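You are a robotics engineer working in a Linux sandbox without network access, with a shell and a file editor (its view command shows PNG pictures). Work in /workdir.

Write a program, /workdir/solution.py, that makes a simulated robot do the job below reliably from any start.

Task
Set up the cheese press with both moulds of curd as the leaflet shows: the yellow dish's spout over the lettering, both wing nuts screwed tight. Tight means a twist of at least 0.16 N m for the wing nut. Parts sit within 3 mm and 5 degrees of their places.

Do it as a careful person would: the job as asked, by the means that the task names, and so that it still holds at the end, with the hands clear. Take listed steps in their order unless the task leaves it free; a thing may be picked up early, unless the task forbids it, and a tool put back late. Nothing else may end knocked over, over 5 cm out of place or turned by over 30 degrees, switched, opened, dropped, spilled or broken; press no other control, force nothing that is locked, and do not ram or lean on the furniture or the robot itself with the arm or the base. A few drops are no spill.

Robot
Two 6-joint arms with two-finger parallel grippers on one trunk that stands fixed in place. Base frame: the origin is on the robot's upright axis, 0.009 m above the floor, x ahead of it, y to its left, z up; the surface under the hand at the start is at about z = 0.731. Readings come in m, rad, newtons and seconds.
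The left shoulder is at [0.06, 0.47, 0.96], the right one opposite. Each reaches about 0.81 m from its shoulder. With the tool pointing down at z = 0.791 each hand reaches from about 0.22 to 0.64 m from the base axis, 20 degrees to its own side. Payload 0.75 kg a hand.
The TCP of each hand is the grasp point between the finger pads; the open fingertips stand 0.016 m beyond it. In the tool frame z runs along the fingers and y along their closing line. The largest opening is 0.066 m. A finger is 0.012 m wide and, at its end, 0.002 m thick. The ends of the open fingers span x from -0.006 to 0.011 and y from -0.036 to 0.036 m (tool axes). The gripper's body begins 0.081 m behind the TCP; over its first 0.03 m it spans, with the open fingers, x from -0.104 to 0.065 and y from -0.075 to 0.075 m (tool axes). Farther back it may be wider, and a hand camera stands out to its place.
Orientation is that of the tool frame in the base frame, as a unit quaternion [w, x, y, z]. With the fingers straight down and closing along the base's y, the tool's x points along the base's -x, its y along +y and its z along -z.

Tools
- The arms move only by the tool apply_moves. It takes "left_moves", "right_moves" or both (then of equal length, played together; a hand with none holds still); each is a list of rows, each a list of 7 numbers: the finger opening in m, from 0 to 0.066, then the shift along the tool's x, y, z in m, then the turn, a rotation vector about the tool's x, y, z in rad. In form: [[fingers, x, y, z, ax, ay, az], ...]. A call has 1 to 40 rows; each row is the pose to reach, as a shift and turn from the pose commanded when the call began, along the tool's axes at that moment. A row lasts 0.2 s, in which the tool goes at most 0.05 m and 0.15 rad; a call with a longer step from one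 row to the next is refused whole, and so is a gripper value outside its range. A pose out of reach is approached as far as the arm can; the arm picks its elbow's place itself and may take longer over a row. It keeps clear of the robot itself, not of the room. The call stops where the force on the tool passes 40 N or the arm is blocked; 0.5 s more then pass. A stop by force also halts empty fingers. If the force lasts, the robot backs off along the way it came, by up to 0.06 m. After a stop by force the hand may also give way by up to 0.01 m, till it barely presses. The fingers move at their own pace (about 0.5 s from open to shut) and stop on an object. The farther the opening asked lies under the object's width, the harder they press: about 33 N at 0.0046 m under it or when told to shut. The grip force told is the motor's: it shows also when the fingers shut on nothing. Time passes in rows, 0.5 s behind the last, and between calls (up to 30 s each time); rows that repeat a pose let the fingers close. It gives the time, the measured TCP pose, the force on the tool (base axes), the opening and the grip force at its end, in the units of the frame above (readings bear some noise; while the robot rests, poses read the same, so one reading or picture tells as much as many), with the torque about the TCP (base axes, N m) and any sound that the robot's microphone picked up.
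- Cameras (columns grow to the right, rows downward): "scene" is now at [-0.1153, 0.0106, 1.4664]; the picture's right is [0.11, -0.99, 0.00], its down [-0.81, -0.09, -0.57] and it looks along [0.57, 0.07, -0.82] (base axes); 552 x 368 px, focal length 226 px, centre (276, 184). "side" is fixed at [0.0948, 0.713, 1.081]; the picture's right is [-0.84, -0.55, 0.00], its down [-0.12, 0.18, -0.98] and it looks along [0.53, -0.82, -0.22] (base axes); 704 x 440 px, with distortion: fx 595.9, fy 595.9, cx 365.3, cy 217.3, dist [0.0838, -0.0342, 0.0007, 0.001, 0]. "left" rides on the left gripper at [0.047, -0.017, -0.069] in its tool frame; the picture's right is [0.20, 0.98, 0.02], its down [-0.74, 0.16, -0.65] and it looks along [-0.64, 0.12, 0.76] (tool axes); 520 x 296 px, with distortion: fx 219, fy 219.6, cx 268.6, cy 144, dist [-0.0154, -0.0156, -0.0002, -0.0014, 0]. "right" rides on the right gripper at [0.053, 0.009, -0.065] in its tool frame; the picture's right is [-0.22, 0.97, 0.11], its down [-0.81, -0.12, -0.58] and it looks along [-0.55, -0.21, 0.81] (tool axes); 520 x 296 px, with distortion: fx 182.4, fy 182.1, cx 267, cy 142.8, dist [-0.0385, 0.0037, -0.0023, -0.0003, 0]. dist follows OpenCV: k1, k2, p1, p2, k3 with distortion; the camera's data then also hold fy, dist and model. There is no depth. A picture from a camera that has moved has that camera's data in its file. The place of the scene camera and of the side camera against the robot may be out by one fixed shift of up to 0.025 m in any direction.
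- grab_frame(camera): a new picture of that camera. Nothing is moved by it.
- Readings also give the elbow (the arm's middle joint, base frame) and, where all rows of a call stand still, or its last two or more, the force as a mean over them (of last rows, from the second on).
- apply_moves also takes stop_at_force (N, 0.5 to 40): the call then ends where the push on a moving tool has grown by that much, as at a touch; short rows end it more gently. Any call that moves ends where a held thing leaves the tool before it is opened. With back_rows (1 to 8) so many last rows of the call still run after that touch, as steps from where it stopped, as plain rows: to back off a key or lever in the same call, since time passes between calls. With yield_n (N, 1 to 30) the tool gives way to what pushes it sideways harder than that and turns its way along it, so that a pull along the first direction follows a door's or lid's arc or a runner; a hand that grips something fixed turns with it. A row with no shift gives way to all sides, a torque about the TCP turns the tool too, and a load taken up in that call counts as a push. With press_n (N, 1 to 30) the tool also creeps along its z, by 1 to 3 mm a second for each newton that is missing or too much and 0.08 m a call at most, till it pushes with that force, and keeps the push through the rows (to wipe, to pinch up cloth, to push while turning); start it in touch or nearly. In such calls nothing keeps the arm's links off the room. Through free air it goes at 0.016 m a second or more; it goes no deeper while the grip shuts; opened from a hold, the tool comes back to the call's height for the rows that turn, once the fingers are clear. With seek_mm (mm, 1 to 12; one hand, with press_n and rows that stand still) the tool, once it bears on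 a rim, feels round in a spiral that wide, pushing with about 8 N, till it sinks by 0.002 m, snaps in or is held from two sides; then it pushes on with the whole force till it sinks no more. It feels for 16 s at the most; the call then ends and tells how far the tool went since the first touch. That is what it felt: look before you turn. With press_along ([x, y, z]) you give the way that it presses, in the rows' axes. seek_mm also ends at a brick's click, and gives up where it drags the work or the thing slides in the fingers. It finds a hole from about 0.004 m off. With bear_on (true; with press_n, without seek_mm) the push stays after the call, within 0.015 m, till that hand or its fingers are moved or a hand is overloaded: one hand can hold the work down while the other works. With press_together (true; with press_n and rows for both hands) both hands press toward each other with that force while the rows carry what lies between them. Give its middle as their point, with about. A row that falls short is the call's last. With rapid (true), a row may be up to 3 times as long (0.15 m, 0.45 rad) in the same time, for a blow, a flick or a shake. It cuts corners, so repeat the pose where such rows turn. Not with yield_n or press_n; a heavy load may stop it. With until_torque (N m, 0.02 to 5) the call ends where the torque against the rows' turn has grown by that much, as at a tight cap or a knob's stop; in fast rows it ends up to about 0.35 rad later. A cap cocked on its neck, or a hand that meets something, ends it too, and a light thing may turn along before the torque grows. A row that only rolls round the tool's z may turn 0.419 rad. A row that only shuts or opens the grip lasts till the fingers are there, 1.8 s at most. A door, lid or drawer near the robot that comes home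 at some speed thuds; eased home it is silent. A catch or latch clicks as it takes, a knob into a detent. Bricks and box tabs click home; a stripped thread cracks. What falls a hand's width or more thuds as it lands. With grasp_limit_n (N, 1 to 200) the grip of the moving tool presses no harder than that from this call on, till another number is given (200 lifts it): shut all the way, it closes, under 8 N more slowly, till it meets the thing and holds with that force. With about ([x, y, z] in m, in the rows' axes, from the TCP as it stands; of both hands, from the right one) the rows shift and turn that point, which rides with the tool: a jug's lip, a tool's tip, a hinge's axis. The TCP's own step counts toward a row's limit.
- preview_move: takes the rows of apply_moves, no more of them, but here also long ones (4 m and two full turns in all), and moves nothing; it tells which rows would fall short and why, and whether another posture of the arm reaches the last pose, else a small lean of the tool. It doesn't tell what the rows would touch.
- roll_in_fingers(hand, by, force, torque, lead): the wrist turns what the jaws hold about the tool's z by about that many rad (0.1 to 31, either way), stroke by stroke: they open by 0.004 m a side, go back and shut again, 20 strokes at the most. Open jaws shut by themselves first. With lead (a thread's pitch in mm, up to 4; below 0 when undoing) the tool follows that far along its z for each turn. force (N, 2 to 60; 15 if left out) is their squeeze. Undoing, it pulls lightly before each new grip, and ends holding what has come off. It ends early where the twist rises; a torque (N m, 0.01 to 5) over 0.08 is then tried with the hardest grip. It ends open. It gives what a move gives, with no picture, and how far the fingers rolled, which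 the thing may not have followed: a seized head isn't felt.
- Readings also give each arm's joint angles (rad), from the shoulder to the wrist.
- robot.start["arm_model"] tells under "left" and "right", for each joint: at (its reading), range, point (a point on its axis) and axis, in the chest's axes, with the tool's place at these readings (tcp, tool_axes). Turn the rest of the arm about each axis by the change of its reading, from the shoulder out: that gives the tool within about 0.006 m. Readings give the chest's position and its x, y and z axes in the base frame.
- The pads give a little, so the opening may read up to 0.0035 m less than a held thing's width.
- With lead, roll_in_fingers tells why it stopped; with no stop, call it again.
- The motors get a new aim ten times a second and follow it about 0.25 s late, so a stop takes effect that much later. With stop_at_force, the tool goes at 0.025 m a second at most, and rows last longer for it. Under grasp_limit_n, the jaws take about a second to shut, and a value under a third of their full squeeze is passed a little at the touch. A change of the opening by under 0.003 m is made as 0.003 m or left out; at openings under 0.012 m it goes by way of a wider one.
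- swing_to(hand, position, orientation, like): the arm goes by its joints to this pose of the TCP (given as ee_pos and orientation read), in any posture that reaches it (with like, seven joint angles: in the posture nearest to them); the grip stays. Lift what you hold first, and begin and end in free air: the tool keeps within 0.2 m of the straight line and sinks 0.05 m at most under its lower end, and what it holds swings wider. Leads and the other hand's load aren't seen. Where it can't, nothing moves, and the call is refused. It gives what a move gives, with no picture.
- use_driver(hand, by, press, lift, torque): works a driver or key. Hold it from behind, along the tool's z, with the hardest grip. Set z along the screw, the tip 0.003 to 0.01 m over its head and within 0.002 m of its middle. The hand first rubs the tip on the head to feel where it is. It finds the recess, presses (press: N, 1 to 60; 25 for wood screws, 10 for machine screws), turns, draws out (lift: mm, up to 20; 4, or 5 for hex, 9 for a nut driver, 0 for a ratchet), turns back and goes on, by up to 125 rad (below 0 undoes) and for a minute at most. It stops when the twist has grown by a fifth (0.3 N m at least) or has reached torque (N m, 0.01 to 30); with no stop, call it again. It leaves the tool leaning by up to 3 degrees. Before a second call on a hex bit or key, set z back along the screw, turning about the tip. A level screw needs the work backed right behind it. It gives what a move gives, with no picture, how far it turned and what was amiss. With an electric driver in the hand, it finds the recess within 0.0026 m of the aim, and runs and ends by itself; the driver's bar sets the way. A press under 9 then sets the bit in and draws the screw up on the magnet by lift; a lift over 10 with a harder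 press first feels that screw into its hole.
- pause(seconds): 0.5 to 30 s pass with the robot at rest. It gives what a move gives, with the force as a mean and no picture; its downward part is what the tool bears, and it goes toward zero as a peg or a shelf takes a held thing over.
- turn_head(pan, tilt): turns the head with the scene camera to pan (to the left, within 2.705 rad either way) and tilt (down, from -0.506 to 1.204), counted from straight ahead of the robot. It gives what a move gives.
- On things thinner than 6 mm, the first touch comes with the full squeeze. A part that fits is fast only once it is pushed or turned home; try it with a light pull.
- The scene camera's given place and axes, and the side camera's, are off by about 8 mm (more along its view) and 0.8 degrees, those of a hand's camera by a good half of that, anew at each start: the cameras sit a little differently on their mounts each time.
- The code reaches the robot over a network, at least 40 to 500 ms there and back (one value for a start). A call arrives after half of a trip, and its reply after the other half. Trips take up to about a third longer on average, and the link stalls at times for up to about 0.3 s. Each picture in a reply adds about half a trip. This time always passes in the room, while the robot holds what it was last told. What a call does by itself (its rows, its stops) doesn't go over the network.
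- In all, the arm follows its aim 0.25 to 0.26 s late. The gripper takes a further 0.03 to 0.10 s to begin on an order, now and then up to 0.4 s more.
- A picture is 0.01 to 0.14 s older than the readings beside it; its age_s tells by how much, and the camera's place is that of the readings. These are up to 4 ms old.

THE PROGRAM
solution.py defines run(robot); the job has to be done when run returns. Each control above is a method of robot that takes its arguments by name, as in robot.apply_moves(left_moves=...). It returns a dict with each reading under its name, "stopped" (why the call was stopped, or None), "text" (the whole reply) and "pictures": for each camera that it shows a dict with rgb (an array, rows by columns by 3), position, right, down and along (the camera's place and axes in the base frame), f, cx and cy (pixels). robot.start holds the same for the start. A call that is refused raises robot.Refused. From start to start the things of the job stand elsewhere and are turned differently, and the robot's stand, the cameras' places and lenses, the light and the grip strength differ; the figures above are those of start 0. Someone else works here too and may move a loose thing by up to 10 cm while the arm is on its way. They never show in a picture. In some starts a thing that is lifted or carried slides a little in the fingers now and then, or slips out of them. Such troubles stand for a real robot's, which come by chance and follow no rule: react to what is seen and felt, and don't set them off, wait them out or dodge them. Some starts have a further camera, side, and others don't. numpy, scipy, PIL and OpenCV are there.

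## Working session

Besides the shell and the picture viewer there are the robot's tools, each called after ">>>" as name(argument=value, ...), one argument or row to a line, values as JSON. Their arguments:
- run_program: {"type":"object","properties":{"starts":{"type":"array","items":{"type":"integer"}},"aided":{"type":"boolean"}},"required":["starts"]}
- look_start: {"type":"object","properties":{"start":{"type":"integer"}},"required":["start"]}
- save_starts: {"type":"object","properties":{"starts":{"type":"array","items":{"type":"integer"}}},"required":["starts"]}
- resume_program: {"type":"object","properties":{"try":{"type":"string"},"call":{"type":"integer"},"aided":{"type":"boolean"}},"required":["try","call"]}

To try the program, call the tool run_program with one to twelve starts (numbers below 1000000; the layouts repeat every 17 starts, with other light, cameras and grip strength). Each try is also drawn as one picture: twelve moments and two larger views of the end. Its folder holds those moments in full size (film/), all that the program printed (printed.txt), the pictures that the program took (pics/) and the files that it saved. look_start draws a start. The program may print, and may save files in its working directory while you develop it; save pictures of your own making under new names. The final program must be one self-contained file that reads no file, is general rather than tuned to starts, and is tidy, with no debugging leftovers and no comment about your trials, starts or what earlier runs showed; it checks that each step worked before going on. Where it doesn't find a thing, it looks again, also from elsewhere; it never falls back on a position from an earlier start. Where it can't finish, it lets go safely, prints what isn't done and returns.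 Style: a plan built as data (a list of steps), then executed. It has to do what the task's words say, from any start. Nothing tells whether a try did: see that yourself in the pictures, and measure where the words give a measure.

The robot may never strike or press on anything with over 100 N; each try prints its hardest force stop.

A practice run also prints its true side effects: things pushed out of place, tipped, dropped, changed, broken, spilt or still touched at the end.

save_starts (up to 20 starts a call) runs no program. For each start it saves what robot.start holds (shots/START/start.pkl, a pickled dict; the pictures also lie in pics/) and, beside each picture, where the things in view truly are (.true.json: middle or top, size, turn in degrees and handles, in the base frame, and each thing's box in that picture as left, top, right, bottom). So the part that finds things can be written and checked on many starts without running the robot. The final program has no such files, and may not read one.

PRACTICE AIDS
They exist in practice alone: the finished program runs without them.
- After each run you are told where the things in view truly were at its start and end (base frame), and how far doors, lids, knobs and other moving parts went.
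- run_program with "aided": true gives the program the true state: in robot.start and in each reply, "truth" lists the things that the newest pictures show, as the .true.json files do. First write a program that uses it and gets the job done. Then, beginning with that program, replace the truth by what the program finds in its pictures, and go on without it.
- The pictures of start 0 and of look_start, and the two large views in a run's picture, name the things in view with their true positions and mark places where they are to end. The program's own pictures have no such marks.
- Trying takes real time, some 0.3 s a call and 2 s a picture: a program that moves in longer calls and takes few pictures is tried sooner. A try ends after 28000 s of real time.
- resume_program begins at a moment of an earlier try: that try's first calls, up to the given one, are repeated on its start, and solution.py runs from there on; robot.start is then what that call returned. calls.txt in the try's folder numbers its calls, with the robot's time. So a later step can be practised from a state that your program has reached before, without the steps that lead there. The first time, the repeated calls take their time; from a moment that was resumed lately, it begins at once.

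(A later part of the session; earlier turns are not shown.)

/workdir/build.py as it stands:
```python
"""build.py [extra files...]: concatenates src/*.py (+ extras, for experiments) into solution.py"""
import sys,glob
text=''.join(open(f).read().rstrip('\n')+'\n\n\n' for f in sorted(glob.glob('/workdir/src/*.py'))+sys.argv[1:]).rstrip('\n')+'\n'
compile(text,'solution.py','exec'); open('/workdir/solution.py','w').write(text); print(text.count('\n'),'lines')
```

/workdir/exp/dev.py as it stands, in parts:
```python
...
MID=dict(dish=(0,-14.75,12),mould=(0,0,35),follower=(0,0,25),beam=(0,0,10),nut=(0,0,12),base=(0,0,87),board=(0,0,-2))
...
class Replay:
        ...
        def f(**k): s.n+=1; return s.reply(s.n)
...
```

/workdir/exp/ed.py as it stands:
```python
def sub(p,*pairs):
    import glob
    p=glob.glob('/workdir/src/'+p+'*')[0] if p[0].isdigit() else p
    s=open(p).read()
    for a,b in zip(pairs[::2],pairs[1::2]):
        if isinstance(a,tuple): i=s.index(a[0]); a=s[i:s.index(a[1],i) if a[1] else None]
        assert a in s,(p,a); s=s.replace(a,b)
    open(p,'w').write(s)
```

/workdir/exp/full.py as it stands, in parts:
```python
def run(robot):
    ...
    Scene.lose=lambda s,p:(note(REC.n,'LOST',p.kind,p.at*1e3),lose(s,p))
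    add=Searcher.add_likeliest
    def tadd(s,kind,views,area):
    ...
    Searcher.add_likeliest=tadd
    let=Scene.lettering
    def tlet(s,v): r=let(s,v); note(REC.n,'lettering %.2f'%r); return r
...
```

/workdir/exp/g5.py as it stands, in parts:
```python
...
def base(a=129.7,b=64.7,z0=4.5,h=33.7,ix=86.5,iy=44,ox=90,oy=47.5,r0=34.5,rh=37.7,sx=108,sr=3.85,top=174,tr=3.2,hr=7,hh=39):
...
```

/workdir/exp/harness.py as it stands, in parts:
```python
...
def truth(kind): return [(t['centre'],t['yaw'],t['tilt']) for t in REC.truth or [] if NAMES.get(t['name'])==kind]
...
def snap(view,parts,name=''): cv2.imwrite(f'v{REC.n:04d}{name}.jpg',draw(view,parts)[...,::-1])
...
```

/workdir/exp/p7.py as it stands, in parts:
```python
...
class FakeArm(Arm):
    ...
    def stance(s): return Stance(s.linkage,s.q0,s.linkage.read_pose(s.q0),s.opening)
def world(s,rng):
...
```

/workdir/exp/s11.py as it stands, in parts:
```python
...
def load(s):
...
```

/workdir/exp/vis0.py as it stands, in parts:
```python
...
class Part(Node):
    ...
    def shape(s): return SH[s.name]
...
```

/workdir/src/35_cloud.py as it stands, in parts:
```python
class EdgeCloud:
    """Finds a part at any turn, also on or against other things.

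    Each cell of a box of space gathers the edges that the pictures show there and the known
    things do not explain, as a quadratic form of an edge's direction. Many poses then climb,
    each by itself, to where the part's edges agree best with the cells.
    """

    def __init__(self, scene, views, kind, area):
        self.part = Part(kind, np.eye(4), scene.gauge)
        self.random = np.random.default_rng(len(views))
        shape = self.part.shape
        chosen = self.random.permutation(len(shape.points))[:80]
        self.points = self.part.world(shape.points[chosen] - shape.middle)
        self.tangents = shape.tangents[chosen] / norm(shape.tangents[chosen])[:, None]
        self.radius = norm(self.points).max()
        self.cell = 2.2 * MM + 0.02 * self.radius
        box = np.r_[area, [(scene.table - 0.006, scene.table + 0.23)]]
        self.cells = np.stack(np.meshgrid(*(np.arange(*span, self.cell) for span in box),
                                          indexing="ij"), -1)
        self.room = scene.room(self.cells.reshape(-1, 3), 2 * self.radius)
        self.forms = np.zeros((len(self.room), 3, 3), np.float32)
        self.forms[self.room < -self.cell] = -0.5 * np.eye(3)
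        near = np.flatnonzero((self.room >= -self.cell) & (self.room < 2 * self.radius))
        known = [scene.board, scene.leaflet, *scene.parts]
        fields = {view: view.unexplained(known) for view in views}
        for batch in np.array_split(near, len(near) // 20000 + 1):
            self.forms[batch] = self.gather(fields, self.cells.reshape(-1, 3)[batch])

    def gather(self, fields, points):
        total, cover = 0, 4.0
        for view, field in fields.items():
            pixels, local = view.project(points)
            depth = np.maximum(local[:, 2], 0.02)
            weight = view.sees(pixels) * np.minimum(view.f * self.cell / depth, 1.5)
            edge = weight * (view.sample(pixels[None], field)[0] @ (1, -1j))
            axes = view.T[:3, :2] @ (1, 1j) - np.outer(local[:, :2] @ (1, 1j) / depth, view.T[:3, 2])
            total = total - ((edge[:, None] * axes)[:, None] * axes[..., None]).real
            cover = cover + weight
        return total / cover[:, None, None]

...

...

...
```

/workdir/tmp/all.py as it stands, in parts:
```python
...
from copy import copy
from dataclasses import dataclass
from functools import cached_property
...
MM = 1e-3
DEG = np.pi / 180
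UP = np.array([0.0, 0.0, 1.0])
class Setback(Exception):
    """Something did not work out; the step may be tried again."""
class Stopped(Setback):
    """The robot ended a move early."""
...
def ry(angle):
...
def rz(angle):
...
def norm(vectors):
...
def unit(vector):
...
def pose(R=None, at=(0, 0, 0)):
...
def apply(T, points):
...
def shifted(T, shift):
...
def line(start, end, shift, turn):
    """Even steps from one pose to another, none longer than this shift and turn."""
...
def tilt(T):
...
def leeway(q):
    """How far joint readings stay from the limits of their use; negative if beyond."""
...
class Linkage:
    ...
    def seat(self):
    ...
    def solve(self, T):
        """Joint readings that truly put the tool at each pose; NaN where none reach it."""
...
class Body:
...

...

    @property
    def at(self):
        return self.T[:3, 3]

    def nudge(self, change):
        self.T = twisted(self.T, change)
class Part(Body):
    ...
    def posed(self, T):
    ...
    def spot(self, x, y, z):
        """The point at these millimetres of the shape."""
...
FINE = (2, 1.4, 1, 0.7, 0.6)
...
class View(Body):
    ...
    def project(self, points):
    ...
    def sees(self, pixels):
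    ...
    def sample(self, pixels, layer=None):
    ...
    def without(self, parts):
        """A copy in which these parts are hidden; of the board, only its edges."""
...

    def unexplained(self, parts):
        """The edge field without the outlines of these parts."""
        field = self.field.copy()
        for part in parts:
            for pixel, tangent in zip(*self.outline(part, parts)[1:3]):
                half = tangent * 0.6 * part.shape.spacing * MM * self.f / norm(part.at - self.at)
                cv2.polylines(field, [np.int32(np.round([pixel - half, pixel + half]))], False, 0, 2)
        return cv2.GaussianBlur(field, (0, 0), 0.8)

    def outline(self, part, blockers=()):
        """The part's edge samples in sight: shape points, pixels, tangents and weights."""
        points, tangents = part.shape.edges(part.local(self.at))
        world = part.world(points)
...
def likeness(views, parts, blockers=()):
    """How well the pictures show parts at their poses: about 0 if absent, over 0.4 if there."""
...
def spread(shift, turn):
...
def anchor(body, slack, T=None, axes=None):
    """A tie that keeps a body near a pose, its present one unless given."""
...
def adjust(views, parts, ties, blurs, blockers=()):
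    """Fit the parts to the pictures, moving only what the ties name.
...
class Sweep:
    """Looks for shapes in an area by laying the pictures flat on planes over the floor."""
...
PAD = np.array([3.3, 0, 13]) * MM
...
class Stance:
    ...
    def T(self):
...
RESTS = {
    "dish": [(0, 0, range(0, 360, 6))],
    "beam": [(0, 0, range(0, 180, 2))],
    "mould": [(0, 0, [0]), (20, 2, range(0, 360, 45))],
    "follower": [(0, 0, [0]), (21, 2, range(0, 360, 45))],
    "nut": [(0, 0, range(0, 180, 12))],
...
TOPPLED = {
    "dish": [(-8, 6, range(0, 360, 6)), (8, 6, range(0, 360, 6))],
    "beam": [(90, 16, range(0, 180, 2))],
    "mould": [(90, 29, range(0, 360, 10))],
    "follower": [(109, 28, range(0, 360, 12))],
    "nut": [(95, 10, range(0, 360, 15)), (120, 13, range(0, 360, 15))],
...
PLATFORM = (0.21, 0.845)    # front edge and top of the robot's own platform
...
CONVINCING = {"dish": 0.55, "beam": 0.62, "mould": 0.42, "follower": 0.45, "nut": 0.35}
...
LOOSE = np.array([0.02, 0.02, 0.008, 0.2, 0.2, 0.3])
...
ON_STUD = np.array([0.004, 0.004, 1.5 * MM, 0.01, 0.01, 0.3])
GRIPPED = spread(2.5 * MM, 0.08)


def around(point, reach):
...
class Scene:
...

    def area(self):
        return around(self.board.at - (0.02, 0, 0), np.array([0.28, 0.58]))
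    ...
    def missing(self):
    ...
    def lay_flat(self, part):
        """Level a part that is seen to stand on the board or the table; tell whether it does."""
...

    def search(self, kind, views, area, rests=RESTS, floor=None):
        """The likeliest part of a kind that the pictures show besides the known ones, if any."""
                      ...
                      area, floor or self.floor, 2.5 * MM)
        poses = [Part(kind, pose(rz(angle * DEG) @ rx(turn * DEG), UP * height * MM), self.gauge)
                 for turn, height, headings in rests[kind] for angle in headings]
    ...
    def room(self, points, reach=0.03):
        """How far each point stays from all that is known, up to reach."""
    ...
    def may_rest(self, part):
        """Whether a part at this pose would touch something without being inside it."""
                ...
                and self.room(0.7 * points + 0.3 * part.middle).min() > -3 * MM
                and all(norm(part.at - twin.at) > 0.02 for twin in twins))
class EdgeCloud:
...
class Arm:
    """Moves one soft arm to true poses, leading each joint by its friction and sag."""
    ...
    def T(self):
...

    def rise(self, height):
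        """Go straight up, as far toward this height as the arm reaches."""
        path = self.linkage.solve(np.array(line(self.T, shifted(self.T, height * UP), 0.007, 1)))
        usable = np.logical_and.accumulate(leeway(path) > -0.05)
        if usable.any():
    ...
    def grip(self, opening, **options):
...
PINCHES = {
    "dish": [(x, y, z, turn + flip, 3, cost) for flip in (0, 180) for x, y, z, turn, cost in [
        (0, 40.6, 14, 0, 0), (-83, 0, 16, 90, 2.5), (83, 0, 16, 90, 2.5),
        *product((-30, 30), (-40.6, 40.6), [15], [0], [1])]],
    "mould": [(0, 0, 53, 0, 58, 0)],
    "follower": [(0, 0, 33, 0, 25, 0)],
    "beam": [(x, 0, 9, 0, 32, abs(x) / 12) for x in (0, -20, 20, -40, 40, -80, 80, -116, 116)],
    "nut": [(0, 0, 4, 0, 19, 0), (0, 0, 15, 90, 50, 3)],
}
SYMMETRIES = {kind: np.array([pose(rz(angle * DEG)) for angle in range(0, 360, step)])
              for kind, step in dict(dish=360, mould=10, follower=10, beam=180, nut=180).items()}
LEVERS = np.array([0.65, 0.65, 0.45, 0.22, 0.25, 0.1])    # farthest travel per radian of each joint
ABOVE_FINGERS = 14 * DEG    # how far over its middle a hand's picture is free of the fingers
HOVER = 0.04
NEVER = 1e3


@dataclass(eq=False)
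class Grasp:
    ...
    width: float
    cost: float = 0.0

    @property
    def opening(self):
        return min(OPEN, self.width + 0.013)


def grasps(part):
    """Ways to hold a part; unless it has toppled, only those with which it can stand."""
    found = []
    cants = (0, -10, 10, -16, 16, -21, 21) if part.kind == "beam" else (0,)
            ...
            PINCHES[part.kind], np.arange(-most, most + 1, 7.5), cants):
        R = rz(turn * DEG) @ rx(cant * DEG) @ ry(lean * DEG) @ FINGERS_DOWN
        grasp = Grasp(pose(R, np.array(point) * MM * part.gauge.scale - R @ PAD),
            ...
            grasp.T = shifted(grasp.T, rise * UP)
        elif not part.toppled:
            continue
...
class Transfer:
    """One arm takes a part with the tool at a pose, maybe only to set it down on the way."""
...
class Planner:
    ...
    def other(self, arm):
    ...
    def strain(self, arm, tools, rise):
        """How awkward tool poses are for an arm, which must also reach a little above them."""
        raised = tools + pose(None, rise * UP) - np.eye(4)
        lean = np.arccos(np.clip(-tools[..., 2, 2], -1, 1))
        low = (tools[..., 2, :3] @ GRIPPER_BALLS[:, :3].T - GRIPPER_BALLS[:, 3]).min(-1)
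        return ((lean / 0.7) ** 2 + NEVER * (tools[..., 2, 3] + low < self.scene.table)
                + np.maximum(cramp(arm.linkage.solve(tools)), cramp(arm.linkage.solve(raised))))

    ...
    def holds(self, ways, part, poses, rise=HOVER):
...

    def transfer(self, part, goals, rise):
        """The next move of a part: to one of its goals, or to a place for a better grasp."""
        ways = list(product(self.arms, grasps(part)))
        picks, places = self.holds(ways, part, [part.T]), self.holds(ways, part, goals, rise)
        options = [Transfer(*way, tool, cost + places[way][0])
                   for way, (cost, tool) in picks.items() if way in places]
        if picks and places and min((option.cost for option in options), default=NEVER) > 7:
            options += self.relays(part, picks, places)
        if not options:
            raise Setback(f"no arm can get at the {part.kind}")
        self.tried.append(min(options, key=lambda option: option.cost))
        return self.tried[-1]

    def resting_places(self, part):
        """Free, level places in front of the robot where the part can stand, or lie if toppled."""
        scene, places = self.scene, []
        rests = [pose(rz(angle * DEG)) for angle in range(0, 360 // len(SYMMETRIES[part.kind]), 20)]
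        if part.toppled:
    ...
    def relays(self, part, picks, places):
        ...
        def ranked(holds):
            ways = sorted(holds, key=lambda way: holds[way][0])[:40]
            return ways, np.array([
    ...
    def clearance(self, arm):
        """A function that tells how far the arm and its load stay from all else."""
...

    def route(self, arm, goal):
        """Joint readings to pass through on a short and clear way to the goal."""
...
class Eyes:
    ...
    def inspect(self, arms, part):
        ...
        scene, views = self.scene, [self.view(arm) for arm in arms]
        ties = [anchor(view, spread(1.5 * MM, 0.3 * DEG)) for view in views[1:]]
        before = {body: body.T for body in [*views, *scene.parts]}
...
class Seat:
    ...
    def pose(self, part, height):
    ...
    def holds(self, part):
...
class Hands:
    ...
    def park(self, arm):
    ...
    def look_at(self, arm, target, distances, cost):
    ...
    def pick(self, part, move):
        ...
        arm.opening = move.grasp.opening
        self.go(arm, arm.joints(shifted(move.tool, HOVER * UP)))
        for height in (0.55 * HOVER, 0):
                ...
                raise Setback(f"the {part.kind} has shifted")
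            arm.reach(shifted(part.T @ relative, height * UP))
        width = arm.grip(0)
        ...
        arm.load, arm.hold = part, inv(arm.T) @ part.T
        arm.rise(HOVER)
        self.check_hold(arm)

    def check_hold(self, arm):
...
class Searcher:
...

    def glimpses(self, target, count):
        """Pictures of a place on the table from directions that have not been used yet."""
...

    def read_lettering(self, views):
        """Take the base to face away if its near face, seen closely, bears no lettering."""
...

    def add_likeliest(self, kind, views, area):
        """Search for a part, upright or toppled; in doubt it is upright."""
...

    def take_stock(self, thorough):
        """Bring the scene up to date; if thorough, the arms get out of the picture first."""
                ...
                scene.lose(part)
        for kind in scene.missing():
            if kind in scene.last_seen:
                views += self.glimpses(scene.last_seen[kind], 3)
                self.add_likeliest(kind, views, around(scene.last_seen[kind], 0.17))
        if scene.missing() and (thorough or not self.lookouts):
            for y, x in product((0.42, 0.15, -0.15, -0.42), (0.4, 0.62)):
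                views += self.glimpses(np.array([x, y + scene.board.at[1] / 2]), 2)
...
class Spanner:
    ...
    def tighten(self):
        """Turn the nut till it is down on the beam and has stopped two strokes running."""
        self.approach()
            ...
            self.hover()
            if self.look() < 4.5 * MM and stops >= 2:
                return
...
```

```bash
cd /workdir/exp; python - <<'E'
from ed import sub
sub('20',('    def unexplained','    def outline'),'''    def unexplained(self, parts):
        """A copy in whose edge field the outlines of these parts are blanked."""
        view = copy(self)
        view.field = self.field.copy()
        for part in parts:
            half = 0.6 * part.shape.spacing * MM * self.f / norm(part.at - self.at)
            _, pixels, tangents, _ = self.outline(part, parts)
            dashes = np.stack([pixels - half * tangents, pixels + half * tangents], 1)
            cv2.polylines(view.field, list(dashes.round().astype(np.int32)), False, 0, 2)
        return view

''')
sub('30','''    def area(self):''','''    @property
    def things(self):
        return [self.board, self.leaflet, *self.parts]

    def area(self):''',
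('    def search(','        poses = ['),'''    def search(self, kind, views, area, rests=RESTS):
        """The likeliest part of a kind that lies free on the table besides the known ones, if any."""
        known = self.parts
        sweep = Sweep([view.without(self.things) for view in views], area, self.floor, 2.5 * MM)
''','norm(part.at - twin.at) > 0.02','norm(part.middle - twin.middle) > 0.02')
open('/workdir/src/35_cloud.py','w').write('''class EdgeCloud:
    """Finds a part at any turn, also on or against other things.

    Each cell of a box of space gathers the edges that the pictures show there and the known
    things do not explain, as a quadratic form of an edge's direction. Many poses then climb,
    each by itself, to where the part's edges agree best with the cells.
    """

    def __init__(self, scene, views, kind, area):
        self.scene, self.part = scene, Part(kind, np.eye(4), scene.gauge)
        self.views = [view.unexplained(scene.things) for view in views]
        self.random, shape = np.random.default_rng(len(views)), self.part.shape
        chosen = self.random.permutation(len(shape.points))[:80]
        self.points = self.part.world(shape.points[chosen] - shape.middle)
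        self.tangents = shape.tangents[chosen] / norm(shape.tangents[chosen])[:, None]
        self.radius = norm(self.points).max()
        self.cell = 2.2 * MM + 0.02 * self.radius
        box = [*area, (scene.table - 0.006, scene.table + 0.23)]
        grid = np.stack(np.meshgrid(*(np.arange(*span, self.cell) for span in box), indexing="ij"), -1)
        self.counts, self.cells = grid.shape[:3], grid.reshape(-1, 3)
        self.room = scene.room(self.cells, 2 * self.radius)
        self.forms = np.zeros((len(self.cells), 3, 3), np.float32)
        self.forms[self.room < -self.cell] = -0.5 * np.eye(3)
        near = np.flatnonzero((self.room >= -self.cell) & (self.room < 2 * self.radius)
                              & (self.cells[:, 0] > PLATFORM[0] + 0.02))
        for batch in np.array_split(near, len(near) // 20000 + 1):
            self.forms[batch] = self.gather(self.cells[batch])

    def gather(self, points):
        total, cover = 0, 4.0
        for view in self.views:
            pixels, local = view.project(points)
            depth = np.maximum(local[:, 2], 0.02)
            weight = view.sees(pixels) * np.minimum(view.f * self.cell / depth, 1.5)
            field = cv2.GaussianBlur(view.field, (0, 0), 0.8)
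            edge = weight * (view.sample(pixels[None], field)[0] @ (1, -1j))
            axes = view.T[:3, :2] @ (1, 1j) - np.outer(local[:, :2] @ (1, 1j) / depth, view.T[:3, 2])
            total = total - ((edge[:, None] * axes)[:, None] * axes[..., None]).real
            cover = cover + weight
        return total / cover[:, None, None]

    def scores(self, middles, turns):
        axes = turns.transpose(0, 2, 1)
        index = (self.points @ axes + (middles - self.cells[0])[:, None]) / self.cell + 0.5
        index = np.ravel_multi_index(index.astype(int).T, self.counts, "clip").T
        tangents = (self.tangents @ axes).astype(np.float32)
        agreement = np.einsum("npi,npij,npj->n", tangents, self.forms[index], tangents)
        return agreement / len(self.points) - 10 * np.maximum(self.room[index].min(1) - 0.006, 0)

    def seeds(self, count):
        """Random poses where the edges are dense, half of them turned as the part may rest."""
        strength = ((self.forms ** 2).sum((1, 2)) * (self.room > 0)).reshape(self.counts)
        odds = gaussian_filter(strength, 0.4 * self.radius / self.cell).ravel().astype(float) ** 2
        odds *= (self.room > 0) & (self.room < self.radius)
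        rests = [turn for turn, _, _ in RESTS[self.part.kind] + TOPPLED[self.part.kind]]
        angles = self.random.uniform(0, 360, (count, 3))
        angles[::2, 0], angles[::2, 1] = 0, self.random.choice(rests, count // 2)
        return (self.random.choice(self.cells, count, p=odds / odds.sum()),
                Rotation.from_euler("zxz", angles, degrees=True).as_matrix())

    def climb(self):
        middles, turns = self.seeds(100000)
        scores = np.concatenate(list(map(self.scores, np.split(middles, 20), np.split(turns, 20))))
        for count, step in zip(np.geomspace(12000, 1000, 100), np.geomspace(0.2, 0.03, 100)):
            kept = np.argsort(-scores)[:int(count)]
            middles, turns, scores = middles[kept], turns[kept], scores[kept]
            jolts = self.random.normal(0, self.random.uniform(0.2 * step, step, (len(kept), 1)),
                                       (2, len(kept), 3))
            moved = middles + 0.6 * self.radius * jolts[0]
            spun = Rotation.from_rotvec(jolts[1]).as_matrix() @ turns
            tried = self.scores(moved, spun)
            won = tried > scores
            middles[won], turns[won], scores[won] = moved[won], spun[won], tried[won]
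        return middles, turns, scores

    def fit(self, part):
        """Refine a guess and tell its merit; in doubt a part is upright."""
        scene = self.scene
        adjust(self.views, [part], [anchor(part, LOOSE)], (2.8, *FINE), scene.parts)
        return likeness(self.views, [part], scene.parts) * scene.may_rest(part) - 0.03 * tilt(part.T)

    def guesses(self):
        """Parts at the likeliest poses, best first."""
        (middles, turns, scores), parts = self.climb(), []
        while len(parts) < 40 and scores.max() > -np.inf:
            middle, R = middles[scores.argmax()], turns[scores.argmax()]
            unlike = norm(middles - middle) / self.radius + norm(turns[:, :, 2] - R[:, 2]) / 2
            scores[unlike < 0.3] = -np.inf
            parts.append(self.part.posed(pose(R, middle - R @ self.part.middle)))
        return sorted(parts, key=self.fit, reverse=True)
''')
sub('62',('    def glimpses','    def read_lettering'),'''    def glimpses(self, target, count, distances=(0.26, 0.32, 0.4), part=None):
        """Pictures of a place from new directions: from above, or where a part there shows best."""
        hands, scene, views = self.hands, self.scene, []
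        arm = hands.arms[int(target[1] < 0)]

        def cost(camera):
            sameness = sum(3 * np.exp(-(norm(camera[:3, 3] - lookout) / distances[0] / 0.6) ** 2)
                           for lookout in self.lookouts[-12:])
            if part is None:
                return sameness + 5 * camera[2, 2]
            shown = self.eyes.blanks[arm].moved(camera).outline(part, scene.parts)[3].sum()
            return sameness - 10 * np.log(shown + 1)

        for _ in range(count):
            with suppress(Setback):
                hands.park(hands.planner.other(arm))
                view = hands.look_at(arm, target, distances, cost)
                adjust([view], [scene.board, *scene.parts], [anchor(view, WAVERING)], FINE, scene.parts)
                views.append(view)
                self.lookouts.append(view.at)
        return views

''',('    def add_likeliest','    def take_stock'),'''    def confirm(self, guesses, views):
        """Look closely at the likeliest places, and add the first part that is clearly there."""
        scene, visited = self.scene, []
        for guess in guesses:
            if len(visited) < 3 and all(norm(guess.middle - place) > 0.04 for place in visited):
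                visited.append(guess.middle)
                close = self.glimpses(guess.middle, 3, (0.15, 0.19, 0.24, 0.32), guess)
                area = around(guess.middle, guess.shape.radius + 0.03)
                part = EdgeCloud(scene, close + views[:1], guess.kind, area).guesses()[0]
                adjust(close, [part], [anchor(part, LOOSE), *(anchor(view, WAVERING) for view in close)],
                       FINE, scene.parts)
                if len(close) > 1 and likeness(close, [part], scene.parts) > CONVINCING[part.kind] + 0.05:
                    scene.lay_flat(part)
                    scene.parts.append(part)
                    return True
        return False

    def search_near(self, kind, views, place):
        views = views + self.glimpses(np.r_[place[:2], self.scene.board.at[2]], 4)
        return self.confirm(EdgeCloud(self.scene, views, kind, around(place, 0.2)).guesses(), views)

    def search_table(self, views):
        scene = self.scene
        for y, x in product((0.42, 0.15, -0.15, -0.42), (0.4, 0.62)):
            views = views + self.glimpses(scene.board.at * (0, 0.5, 1) + (x, y, 0), 2)
        for kind in scene.missing():
            guesses = (scene.search(kind, views, scene.area() + (-0.08, 0.08), rests)
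                       for rests in (RESTS, TOPPLED))
            if not self.confirm(filter(None, guesses), views):
                self.search_near(kind, views[:1], scene.base.at)

''',('''        for kind in scene.missing():
            if kind in scene.last_seen''',None),'''        for kind in scene.missing():
            if kind in scene.last_seen:
                self.search_near(kind, views, scene.last_seen[kind])
        if scene.missing() and (thorough or not self.lookouts):
            self.search_table(views)
''')
sub('30','GRIPPED = spread(2.5 * MM, 0.08)\n','GRIPPED = spread(2.5 * MM, 0.08)\nWAVERING = spread(1.5 * MM, 0.3 * DEG)\n')
sub('50','spread(1.5 * MM, 0.3 * DEG)','WAVERING')
sub('45','''    "nut": [(0, 0, 4, 0, 19, 0), (0, 0, 15, 90, 50, 3)],
}
''','''    "nut": [(0, 0, 4, 0, 19, 0), (0, 0, 15, 90, 50, 3)],
}
MAKESHIFT_PINCHES = {
    "dish": [(x, y, 15, turn, 3, 3) for x, y, turn in product((-60, 60), (-40.6, 40.6), (0, 180))],
    "mould": [(0, 0, 35, 0, 58, 1), (0, 0, 18, 0, 58, 3)],
    "follower": [(0, 0, 43, 0, 25, 2), (0, 0, 7, 0, 51.4, 4)],
    "beam": [],
    "nut": [(18, 0, 16, turn, 3, 3) for turn in (0, 180)],
}
''',('def grasps(','        R = rz(turn'),'''def grasps(part, makeshift):
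    """Ways to hold a part; unless a makeshift will do, only those with which it can stand."""
    found, pinches, most = [], PINCHES[part.kind], 67.5
    cants = (0, -10, 10, -16, 16, -21, 21) if part.kind == "beam" else (0,)
    if makeshift:
        pinches, most, cants = pinches + MAKESHIFT_PINCHES[part.kind], 157.5, {*cants, -16, 16}
    for (*point, turn, width, cost), lean, cant in product(
            pinches, np.arange(-most, most + 1, 7.5), cants):
''','        elif not part.toppled:','        elif not makeshift:',
'''    cost: float
    stopover: np.ndarray = None
''','''    cost: float
    stopover: np.ndarray = None
    head_on: bool = False

    @property
    def lead(self):
        """The direction from which the hand comes: along the fingers, or from above."""
        _, closing, along = self.tool[:3, :3].T
        return -along if self.head_on else unit(UP - closing[2] * closing)
''',('    def transfer(','    def resting_places'),'''    def transfer(self, part, goals, rise):
        """The next move of a part: to one of its goals, or to a place for a better grasp."""
        for makeshift in (False, True)[int(part.toppled):]:
            ways = list(product(self.arms, grasps(part, makeshift)))
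            picks = self.holds(ways, part, [part.T], 0 if makeshift else HOVER)
            places = self.holds(ways, part, goals, rise)
            options = [Transfer(*way, tool, cost + places[way][0])
                       for way, (cost, tool) in picks.items() if way in places]
            if picks and places and min((option.cost for option in options), default=NEVER) > 7:
                options += self.relays(part, picks, places)
            if options:
                best = min(options, key=lambda option: option.cost)
                self.tried.append(replace(best, head_on=makeshift))
                return self.tried[-1]
        raise Setback(f"no arm can get at the {part.kind}")

''','        raised = tools + pose(None, rise * UP) - np.eye(4)','        raised = tools + pose(None, max(rise, 0.02) * UP) - np.eye(4)')
sub('00','import dataclass','import dataclass, replace')
sub('60','shifted(move.tool, HOVER * UP)','shifted(move.tool, HOVER * move.lead)','shifted(part.T @ relative, height * UP)','shifted(part.T @ relative, height * move.lead)',
'''        arm.rise(HOVER)
        self.check_hold(arm)
''','''        arm.rise(HOVER, self.planner.way_out(arm))
        self.check_hold(arm)
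''')
sub('40',('    def rise(','        usable ='),'''    def rise(self, distance, way=UP):
        """Go up along a straight line, as much of this distance as the arm reaches."""
        path = self.linkage.solve(np.array(line(self.T, shifted(self.T, distance * way), 0.007, 1)))
''')
sub('45','''    def route(self''','''    def way_out(self, arm):
        """The direction in which to lift the load: up, or on a slant if something overhangs."""
        gap = self.clearance(arm)
        least = min(0, gap(arm.q)) - 2 * MM

        def trouble(way):
            path = arm.linkage.solve(np.array(line(arm.T, shifted(arm.T, HOVER * way), 0.005, 1)))
            scraping = sum(max(0, least - gap(q)) if leeway(q) > -0.05 else 0.2 * MM for q in path)
            return scraping - 0.004 * way[2]

        return min([UP, *(rz(azimuth * DEG) @ ry(slant * DEG) @ UP
                          for slant, azimuth in product((40, 70), range(0, 360, 30)))], key=trouble)

    def route(self''')
sub('65','self.look() < 4.5 * MM and stops >= 2','self.look() < 6.5 * MM and stops >= 3','has stopped two strokes running','has stopped three strokes running')
sub('full.py',('    add=Searcher.add_likeliest','    let=Scene'),'''    conf=Searcher.confirm
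    def tconf(s,guesses,views):
        n=len(s.scene.parts); r=conf(s,guesses,views)
        for p in s.scene.parts[n:]: note(REC.n,'FOUND',p.kind,p.spot(*MID[p.kind])*1e3,round(tilt(p.T)/DEG),truth(p.kind))
        return r
    Searcher.confirm=tconf
    gs=EdgeCloud.guesses
    def tgs(s):
        r=gs(s); k=s.part.kind; known=[p.spot(*MID[k]) for p in s.scene.parts if p.kind==k]; t=[t for t in truth(k) if all(norm(c-t[0])>.02 for c in known)]
        note(REC.n,'SEARCH',k,len(s.views),[(int(norm(p.spot(*MID[k])-t[0][0])*1e3) if t else None,round(tilt(p.T)/DEG),round(likeness(s.views,[p],s.scene.parts),2)) for p in r[:3]],t)
        for i,v in enumerate(s.views[:3]): snap(v,r[:1],'s%d'%i)
        return r
    EdgeCloud.guesses=tgs
    if DROP:
        rng=np.random.default_rng(int(abs(REC.start['left_ee_pos'][0]+REC.start['left_force'][0])*1e5)+DROP); trav=Arm.travel; last=Counter()
        def travel(s,route):
            if s.load and last[s.load.kind]<=2*sum(k==s.load.kind for k,_ in J.hands.scene.seated)+(rng.random()<.4):
                last[s.load.kind]+=1; L=np.r_[0,np.cumsum(norm(np.diff(route,axis=0)*LEVERS))]; d=rng.uniform(.1,1)*L[-1]
                trav(s,[*np.array(route)[L<d],np.array([np.interp(d,L,c) for c in np.array(route).T])]); note(REC.n,'DROP',s.load.kind,J.hands.scene.base.local(s.load.at)*1e3)
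                with suppress(Setback): s.grip(s.stance().width+.012)
                raise Stopped('test drop')
            trav(s,route)
        Arm.travel=travel
''',"SKIP=''","SKIP=''; DROP=0")
open('drop.py','w').write("SKIP='tighten'; DROP=1\nimport builtins\ndef print(*a,**k):\n    if 'test drop' not in str(a[0]): builtins.print(*a,**k)\n")
sub('s19.py',("    t=ts[0]",None),'''    t=ts[0]; t0=time.time(); C=EdgeCloud(W,V,kind,area); P=C.guesses()
    print(f[16:-4],kind,t['tilt'],'%.0fs'%(time.time()-t0),*['[%.2f %dmm %d]'%(likeness(C.views,[p],W.parts),norm(p.spot(*MID[kind])-t['centre'])*1e3,tilt(p.T)/DEG) for p in P[:5]])
''')
E
python s19.py ''; cat p8.py; python p7.py 20 24
```

```text
029_start23_404 nut 0 7s [0.35 6mm 6] [0.35 6mm 13] [0.34 6mm 2] [0.35 6mm 15] [0.35 6mm 12]
030_start21_311 follower 110 7s [0.51 3mm 111] [0.50 3mm 109] [0.50 3mm 112] [0.50 3mm 111] [0.50 3mm 111]
031_start29_183 follower 128 7s [0.32 12mm 3] [0.31 12mm 6] [0.38 6mm 145] [0.31 12mm 7] [0.31 12mm 3]
032_start36_141 dish 2 7s [0.67 7mm 1] [0.61 34mm 1] [0.69 7mm 178] [0.51 34mm 174] [0.39 11mm 17]
032_start36_92 dish 8 6s [0.72 6mm 8] [0.72 6mm 8] [0.78 7mm 172] [0.66 32mm 8] [0.72 32mm 172]
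"""offline: toppled parts at random places"""
from p7 import *
rng=np.random.default_rng(int(sys.argv[1]))
for trial in range(int(sys.argv[2])):
    s=int(rng.integers(17,34)); W,A=world(s,rng); P=Planner(W,A); want=sys.argv[3].split(',')[trial%len(sys.argv[3].split(','))]; t0=time.time()
    last=(want,0 if want in KEYED else int(rng.choice([-1,1])))
    for kind,side in [('dish',0),('mould',-1),('mould',1),('follower',-1),('follower',1),('beam',0),('nut',-1),('nut',1)]:
        seat=Seat(W,kind,side); G=seat.goals(); p=max(W.loose(kind),key=lambda p:side*W.base.local(p.at)[0])
        if (kind,side)==last: break
        p.T=G[0]; W.seated[kind,side]=p
    W.parts.remove(p); start=p.at; turn,h,_=TOPPLED[kind][0]
    while True:
        xy=start+rng.uniform()*(G[0][:3,3]-start)+rng.normal(0,.04,3); p.T=pose(rz(rng.uniform(0,7))@rx(turn*DEG),[*xy[:2],0])
        f=W.floor(p.world(p.shape.points)); p.T[2,3]=f.max()+h*MM*W.gauge.scale
        if np.ptp(f)<.003 and W.gaps(np.insert(p.world(p.shape.points),3,0,1)).min()>0: break
    W.parts.append(p); out=f'{s} {kind} {side} {p.at[:2]} top {np.arctan2(p.T[1,2],p.T[0,2])/DEG:.0f} gap {W.gaps(np.insert(p.world(p.shape.points),3,0,1),p).min()*1e3:.0f}:'
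    for leg in range(4):
        try: t=P.transfer(p,G,seat.rise)
        except Setback as e: out+=' NONE'+str(len(P.holds(list(product(A,grasps(p))),p,[p.T]))); break
        a=t.arm; a.opening=t.grasp.opening; out+=f' {a.side[0]}{180-tilt(t.tool)/DEG:.0f}/{180-tilt(t.grasp.T)/DEG:.0f}:{t.cost:.0f}'
        out+=go(P,a,a.joints(shifted(t.tool,HOVER*UP))); a.load=p; a.hold=inv(t.grasp.T); a.opening=t.grasp.width
        rise=seat.rise if t.stopover is None else HOVER
        c,T=P.hold(a,t.grasp,p,G if t.stopover is None else [t.stopover],rise)
        out+=go(P,a,a.joints(shifted(T,rise*UP))); p.T=T@a.hold; a.load=None; a.opening=t.grasp.opening
        out+=go(P,a,station(a,*PARK))
        if t.stopover is None: break
    print(round(time.time()-t0),out,flush=True)
3 9 |d l8:4x28|m l8:0|m r15:2|f l8:1|f r15:1|b l38:11x19c0|n r30:13 l0:0|n r15:1|T l0/180|T r-20/90
7 7 |d l8:5x29|m l30:1|m r15:2|f l15:1|f r22:1|b l36:25x77c21|n r53:10|n r15:7|T l-20/90|T r-20/90
```

```bash
cd /workdir/exp; sed -i 's/grasps(p))/grasps(p,True))/; s/shifted(t.tool,HOVER\*UP)/shifted(t.tool,HOVER*t.lead)/' p8.py p7.py; (python p8.py 1 8 nut > ../tmp/a.txt &) ; python p8.py 2 6 mould,follower; sleep 45; cat ../tmp/a.txt
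```

```text
12 31 mould -1 [0.53 0.01] top -176 gap 1: r63/27:8
15 23 follower -1 [0.61 0.05] top -92 gap 17: l45/146:18 l56/52:5
6 24 mould 1 [ 0.46 -0.17] top -82 gap 30: r38/52:3
7 31 follower 1 [ 0.48 -0.36] top -87 gap 30: r49/60:5
6 31 mould -1 [0.57 0.16] top -102 gap 30: l33/75:7
17 21 follower 1 [0.59 0.06] top -55 gap 30: l37/142:12 r49/60:5
5 25 nut 1 [ 0.57 -0.43] top 105 gap 30: r42/52:9
5 18 nut 1 [ 0.63 -0.43] top 167 gap 30: r20/75:10
5 30 nut 1 [ 0.61 -0.5 ] top -98 gap 30: r35/60:10
5 22 nut -1 [ 0.58 -0.26] top 141 gap 8: NONE7
6 19 nut 1 [ 0.48 -0.39] top -30 gap 30: r28/68:9
5 18 nut 1 [ 0.52 -0.27] top -73 gap 30: r42/52:9
5 33 nut -1 [ 0.5  -0.25] top -26 gap 30: r20/75:10
5 17 nut 1 [ 0.58 -0.28] top -73 gap 1: r35/60:13
```

```bash
cd /workdir/exp; python - <<'E'
from ed import sub
sub('45','[:25]:\n            first, way','[:600]:\n            first, way','options += self.relays(part, picks, places)','options += islice(self.relays(part, picks, places), 20)')
sub('00','import product','import islice, product')
E
(python p8.py 1 4 nut > ../tmp/a.txt &) ; python p8.py 3 10 nut; tail -1 ../tmp/a.txt; cd ..; python build.py exp/harness.py exp/full.py exp/drop.py
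```

```text
8 30 nut -1 [ 0.57 -0.35] top -76 gap 30: r35/60:9
7 32 nut -1 [ 0.57 -0.18] top -31 gap 30: r3/97:21
5 20 nut 1 [ 0.57 -0.23] top 160 gap 30: r50/45:9
8 33 nut 1 [ 0.48 -0.26] top 147 gap 29: r25/120:17
5 18 nut 1 [ 0.59 -0.33] top -85 gap 30: r35/60:9
3 18 nut -1 [ 0.58 -0.01] top 46 gap 28: NONE0
5 21 nut -1 [ 0.58 -0.27] top -86 gap 14: r42/52:9
3 21 nut -1 [ 0.59 -0.22] top 137 gap 5: NONE0
6 19 nut 1 [ 0.47 -0.41] top -79 gap 30: r50/45:9
5 21 nut 1 [ 0.5  -0.48] top -85 gap 30: r42/52:9
7 22 nut -1 [ 0.58 -0.26] top 141 gap 8: NONE7
2453 lines
```

```bash
cd /workdir/exp; sed 's/^    for leg in range(4):/    if trial<3: continue\n    break\n    for leg in range(4):/' p8.py > p9.py; cat >> p9.py <<'E'
ways=list(product(A,grasps(p,True))); picks=P.holds(ways,p,[p.T],0); places=P.holds(ways,p,G,seat.rise); print(len(ways),len(picks),len(places))
d=lambda w:(w[0].side[0],apply(w[1].T,PAD)*1e3,round(180-tilt(w[1].T)/DEG),round(w[1].width*1e3))
print([(d(w),round(c[0])) for w,c in picks.items()])
print(Counter((d(w)[0],d(w)[3]) for w in sorted(places,key=lambda w:places[w][0])[:40]))
E
python p9.py 1 4 nut
```

```text
1032 7 596
[(('r', array([ 0.  ,  0.  , 14.25]), 133, 48), 18), (('r', array([ 0.  ,  0.  , 14.25]), 126, 48), 7), (('r', array([ 0.  ,  0.  , 14.25]), 119, 48), 20), (('r', array([ 0.  ,  0.  , 14.25]), 112, 48), 7), (('r', array([ 0.  ,  0.  , 14.25]), 112, 48), 8), (('r', array([ 0.  ,  0.  , 14.25]), 119, 48), 6), (('r', array([ 0.  ,  0.  , 14.25]), 126, 48), 8)]
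Counter({('l', 18): 11, ('r', 18): 10, ('l', 3): 7, ('r', 3): 5, ('l', 48): 4, ('r', 48): 3})
```

```bash
cd /workdir/exp; python - <<'E'
from ed import sub
sub('45','holds[way][0])[:40]','holds[way][0])[:1440 // variants.shape[1]]',
'''        return ((lean / 0.7) ** 2 + NEVER * (tools[..., 2, 3] + low < self.scene.table)
''','''        barred = (tools[..., 2, 3] + low < self.scene.table) | (np.abs(tools[..., 2, 1]) > 0.55)
        return ((lean / 0.7) ** 2 + NEVER * barred
''')
E
(python p8.py 1 6 nut > ../tmp/a.txt; python p7.py 17 24 25 >> ../tmp/a.txt) & python p8.py 3 4 nut; python p8.py 4 4 follower; wait; cat ../tmp/a.txt; cd ..; python build.py exp/harness.py exp/full.py exp/drop.py
```

```text
9 30 nut -1 [ 0.57 -0.35] top -76 gap 30: r35/60:9
7 32 nut -1 [ 0.57 -0.18] top -31 gap 30: r3/97:21
8 20 nut 1 [ 0.57 -0.23] top 160 gap 30: r50/45:9
7 33 nut 1 [ 0.48 -0.26] top 147 gap 29: r25/120:17
5 29 follower 1 [ 0.4  -0.34] top 63 gap 30: r46/67:5
13 26 follower 1 [ 0.53 -0.27] top 67 gap 30: r3/112:10 r56/52:5
9 32 follower 1 [ 0.58 -0.16] top -61 gap 22: r39/75:7
4 26 follower -1 [ 0.47 -0.25] top -142 gap 30: r46/67:5
8 25 nut 1 [ 0.57 -0.43] top 105 gap 30: r42/52:9
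7 18 nut 1 [ 0.63 -0.43] top 167 gap 30: r20/75:10
7 30 nut 1 [ 0.61 -0.5 ] top -98 gap 30: r35/60:10
15 22 nut -1 [ 0.58 -0.26] top 141 gap 8: r17/112:24 r50/45:9
6 19 nut 1 [ 0.48 -0.39] top -30 gap 30: r28/68:9
6 18 nut 1 [ 0.52 -0.27] top -73 gap 30: r42/52:9
0 9 |d l8:8x0 r8:2x29|m l22:6 r15:0|m r0:0|f l38:8 r15:1|f r0:0|b r22:13x0c21|n r30:3|n r8:1|T r-50/90|T r-5/180
7 7 |d l8:5x29|m l30:1|m r15:2|f l15:1|f r22:1|b l36:25x77c21|n r53:10|n r15:7|T l-20/90|T r-20/90
8 9 |d l0:7x0 r8:2x30|m r15:0|m r0:0|f l30:2|f l52:5|b r30:24x116c0|n r0:7 l22:1|n r0:0|T l-40/90|T r0/180
2454 lines
```

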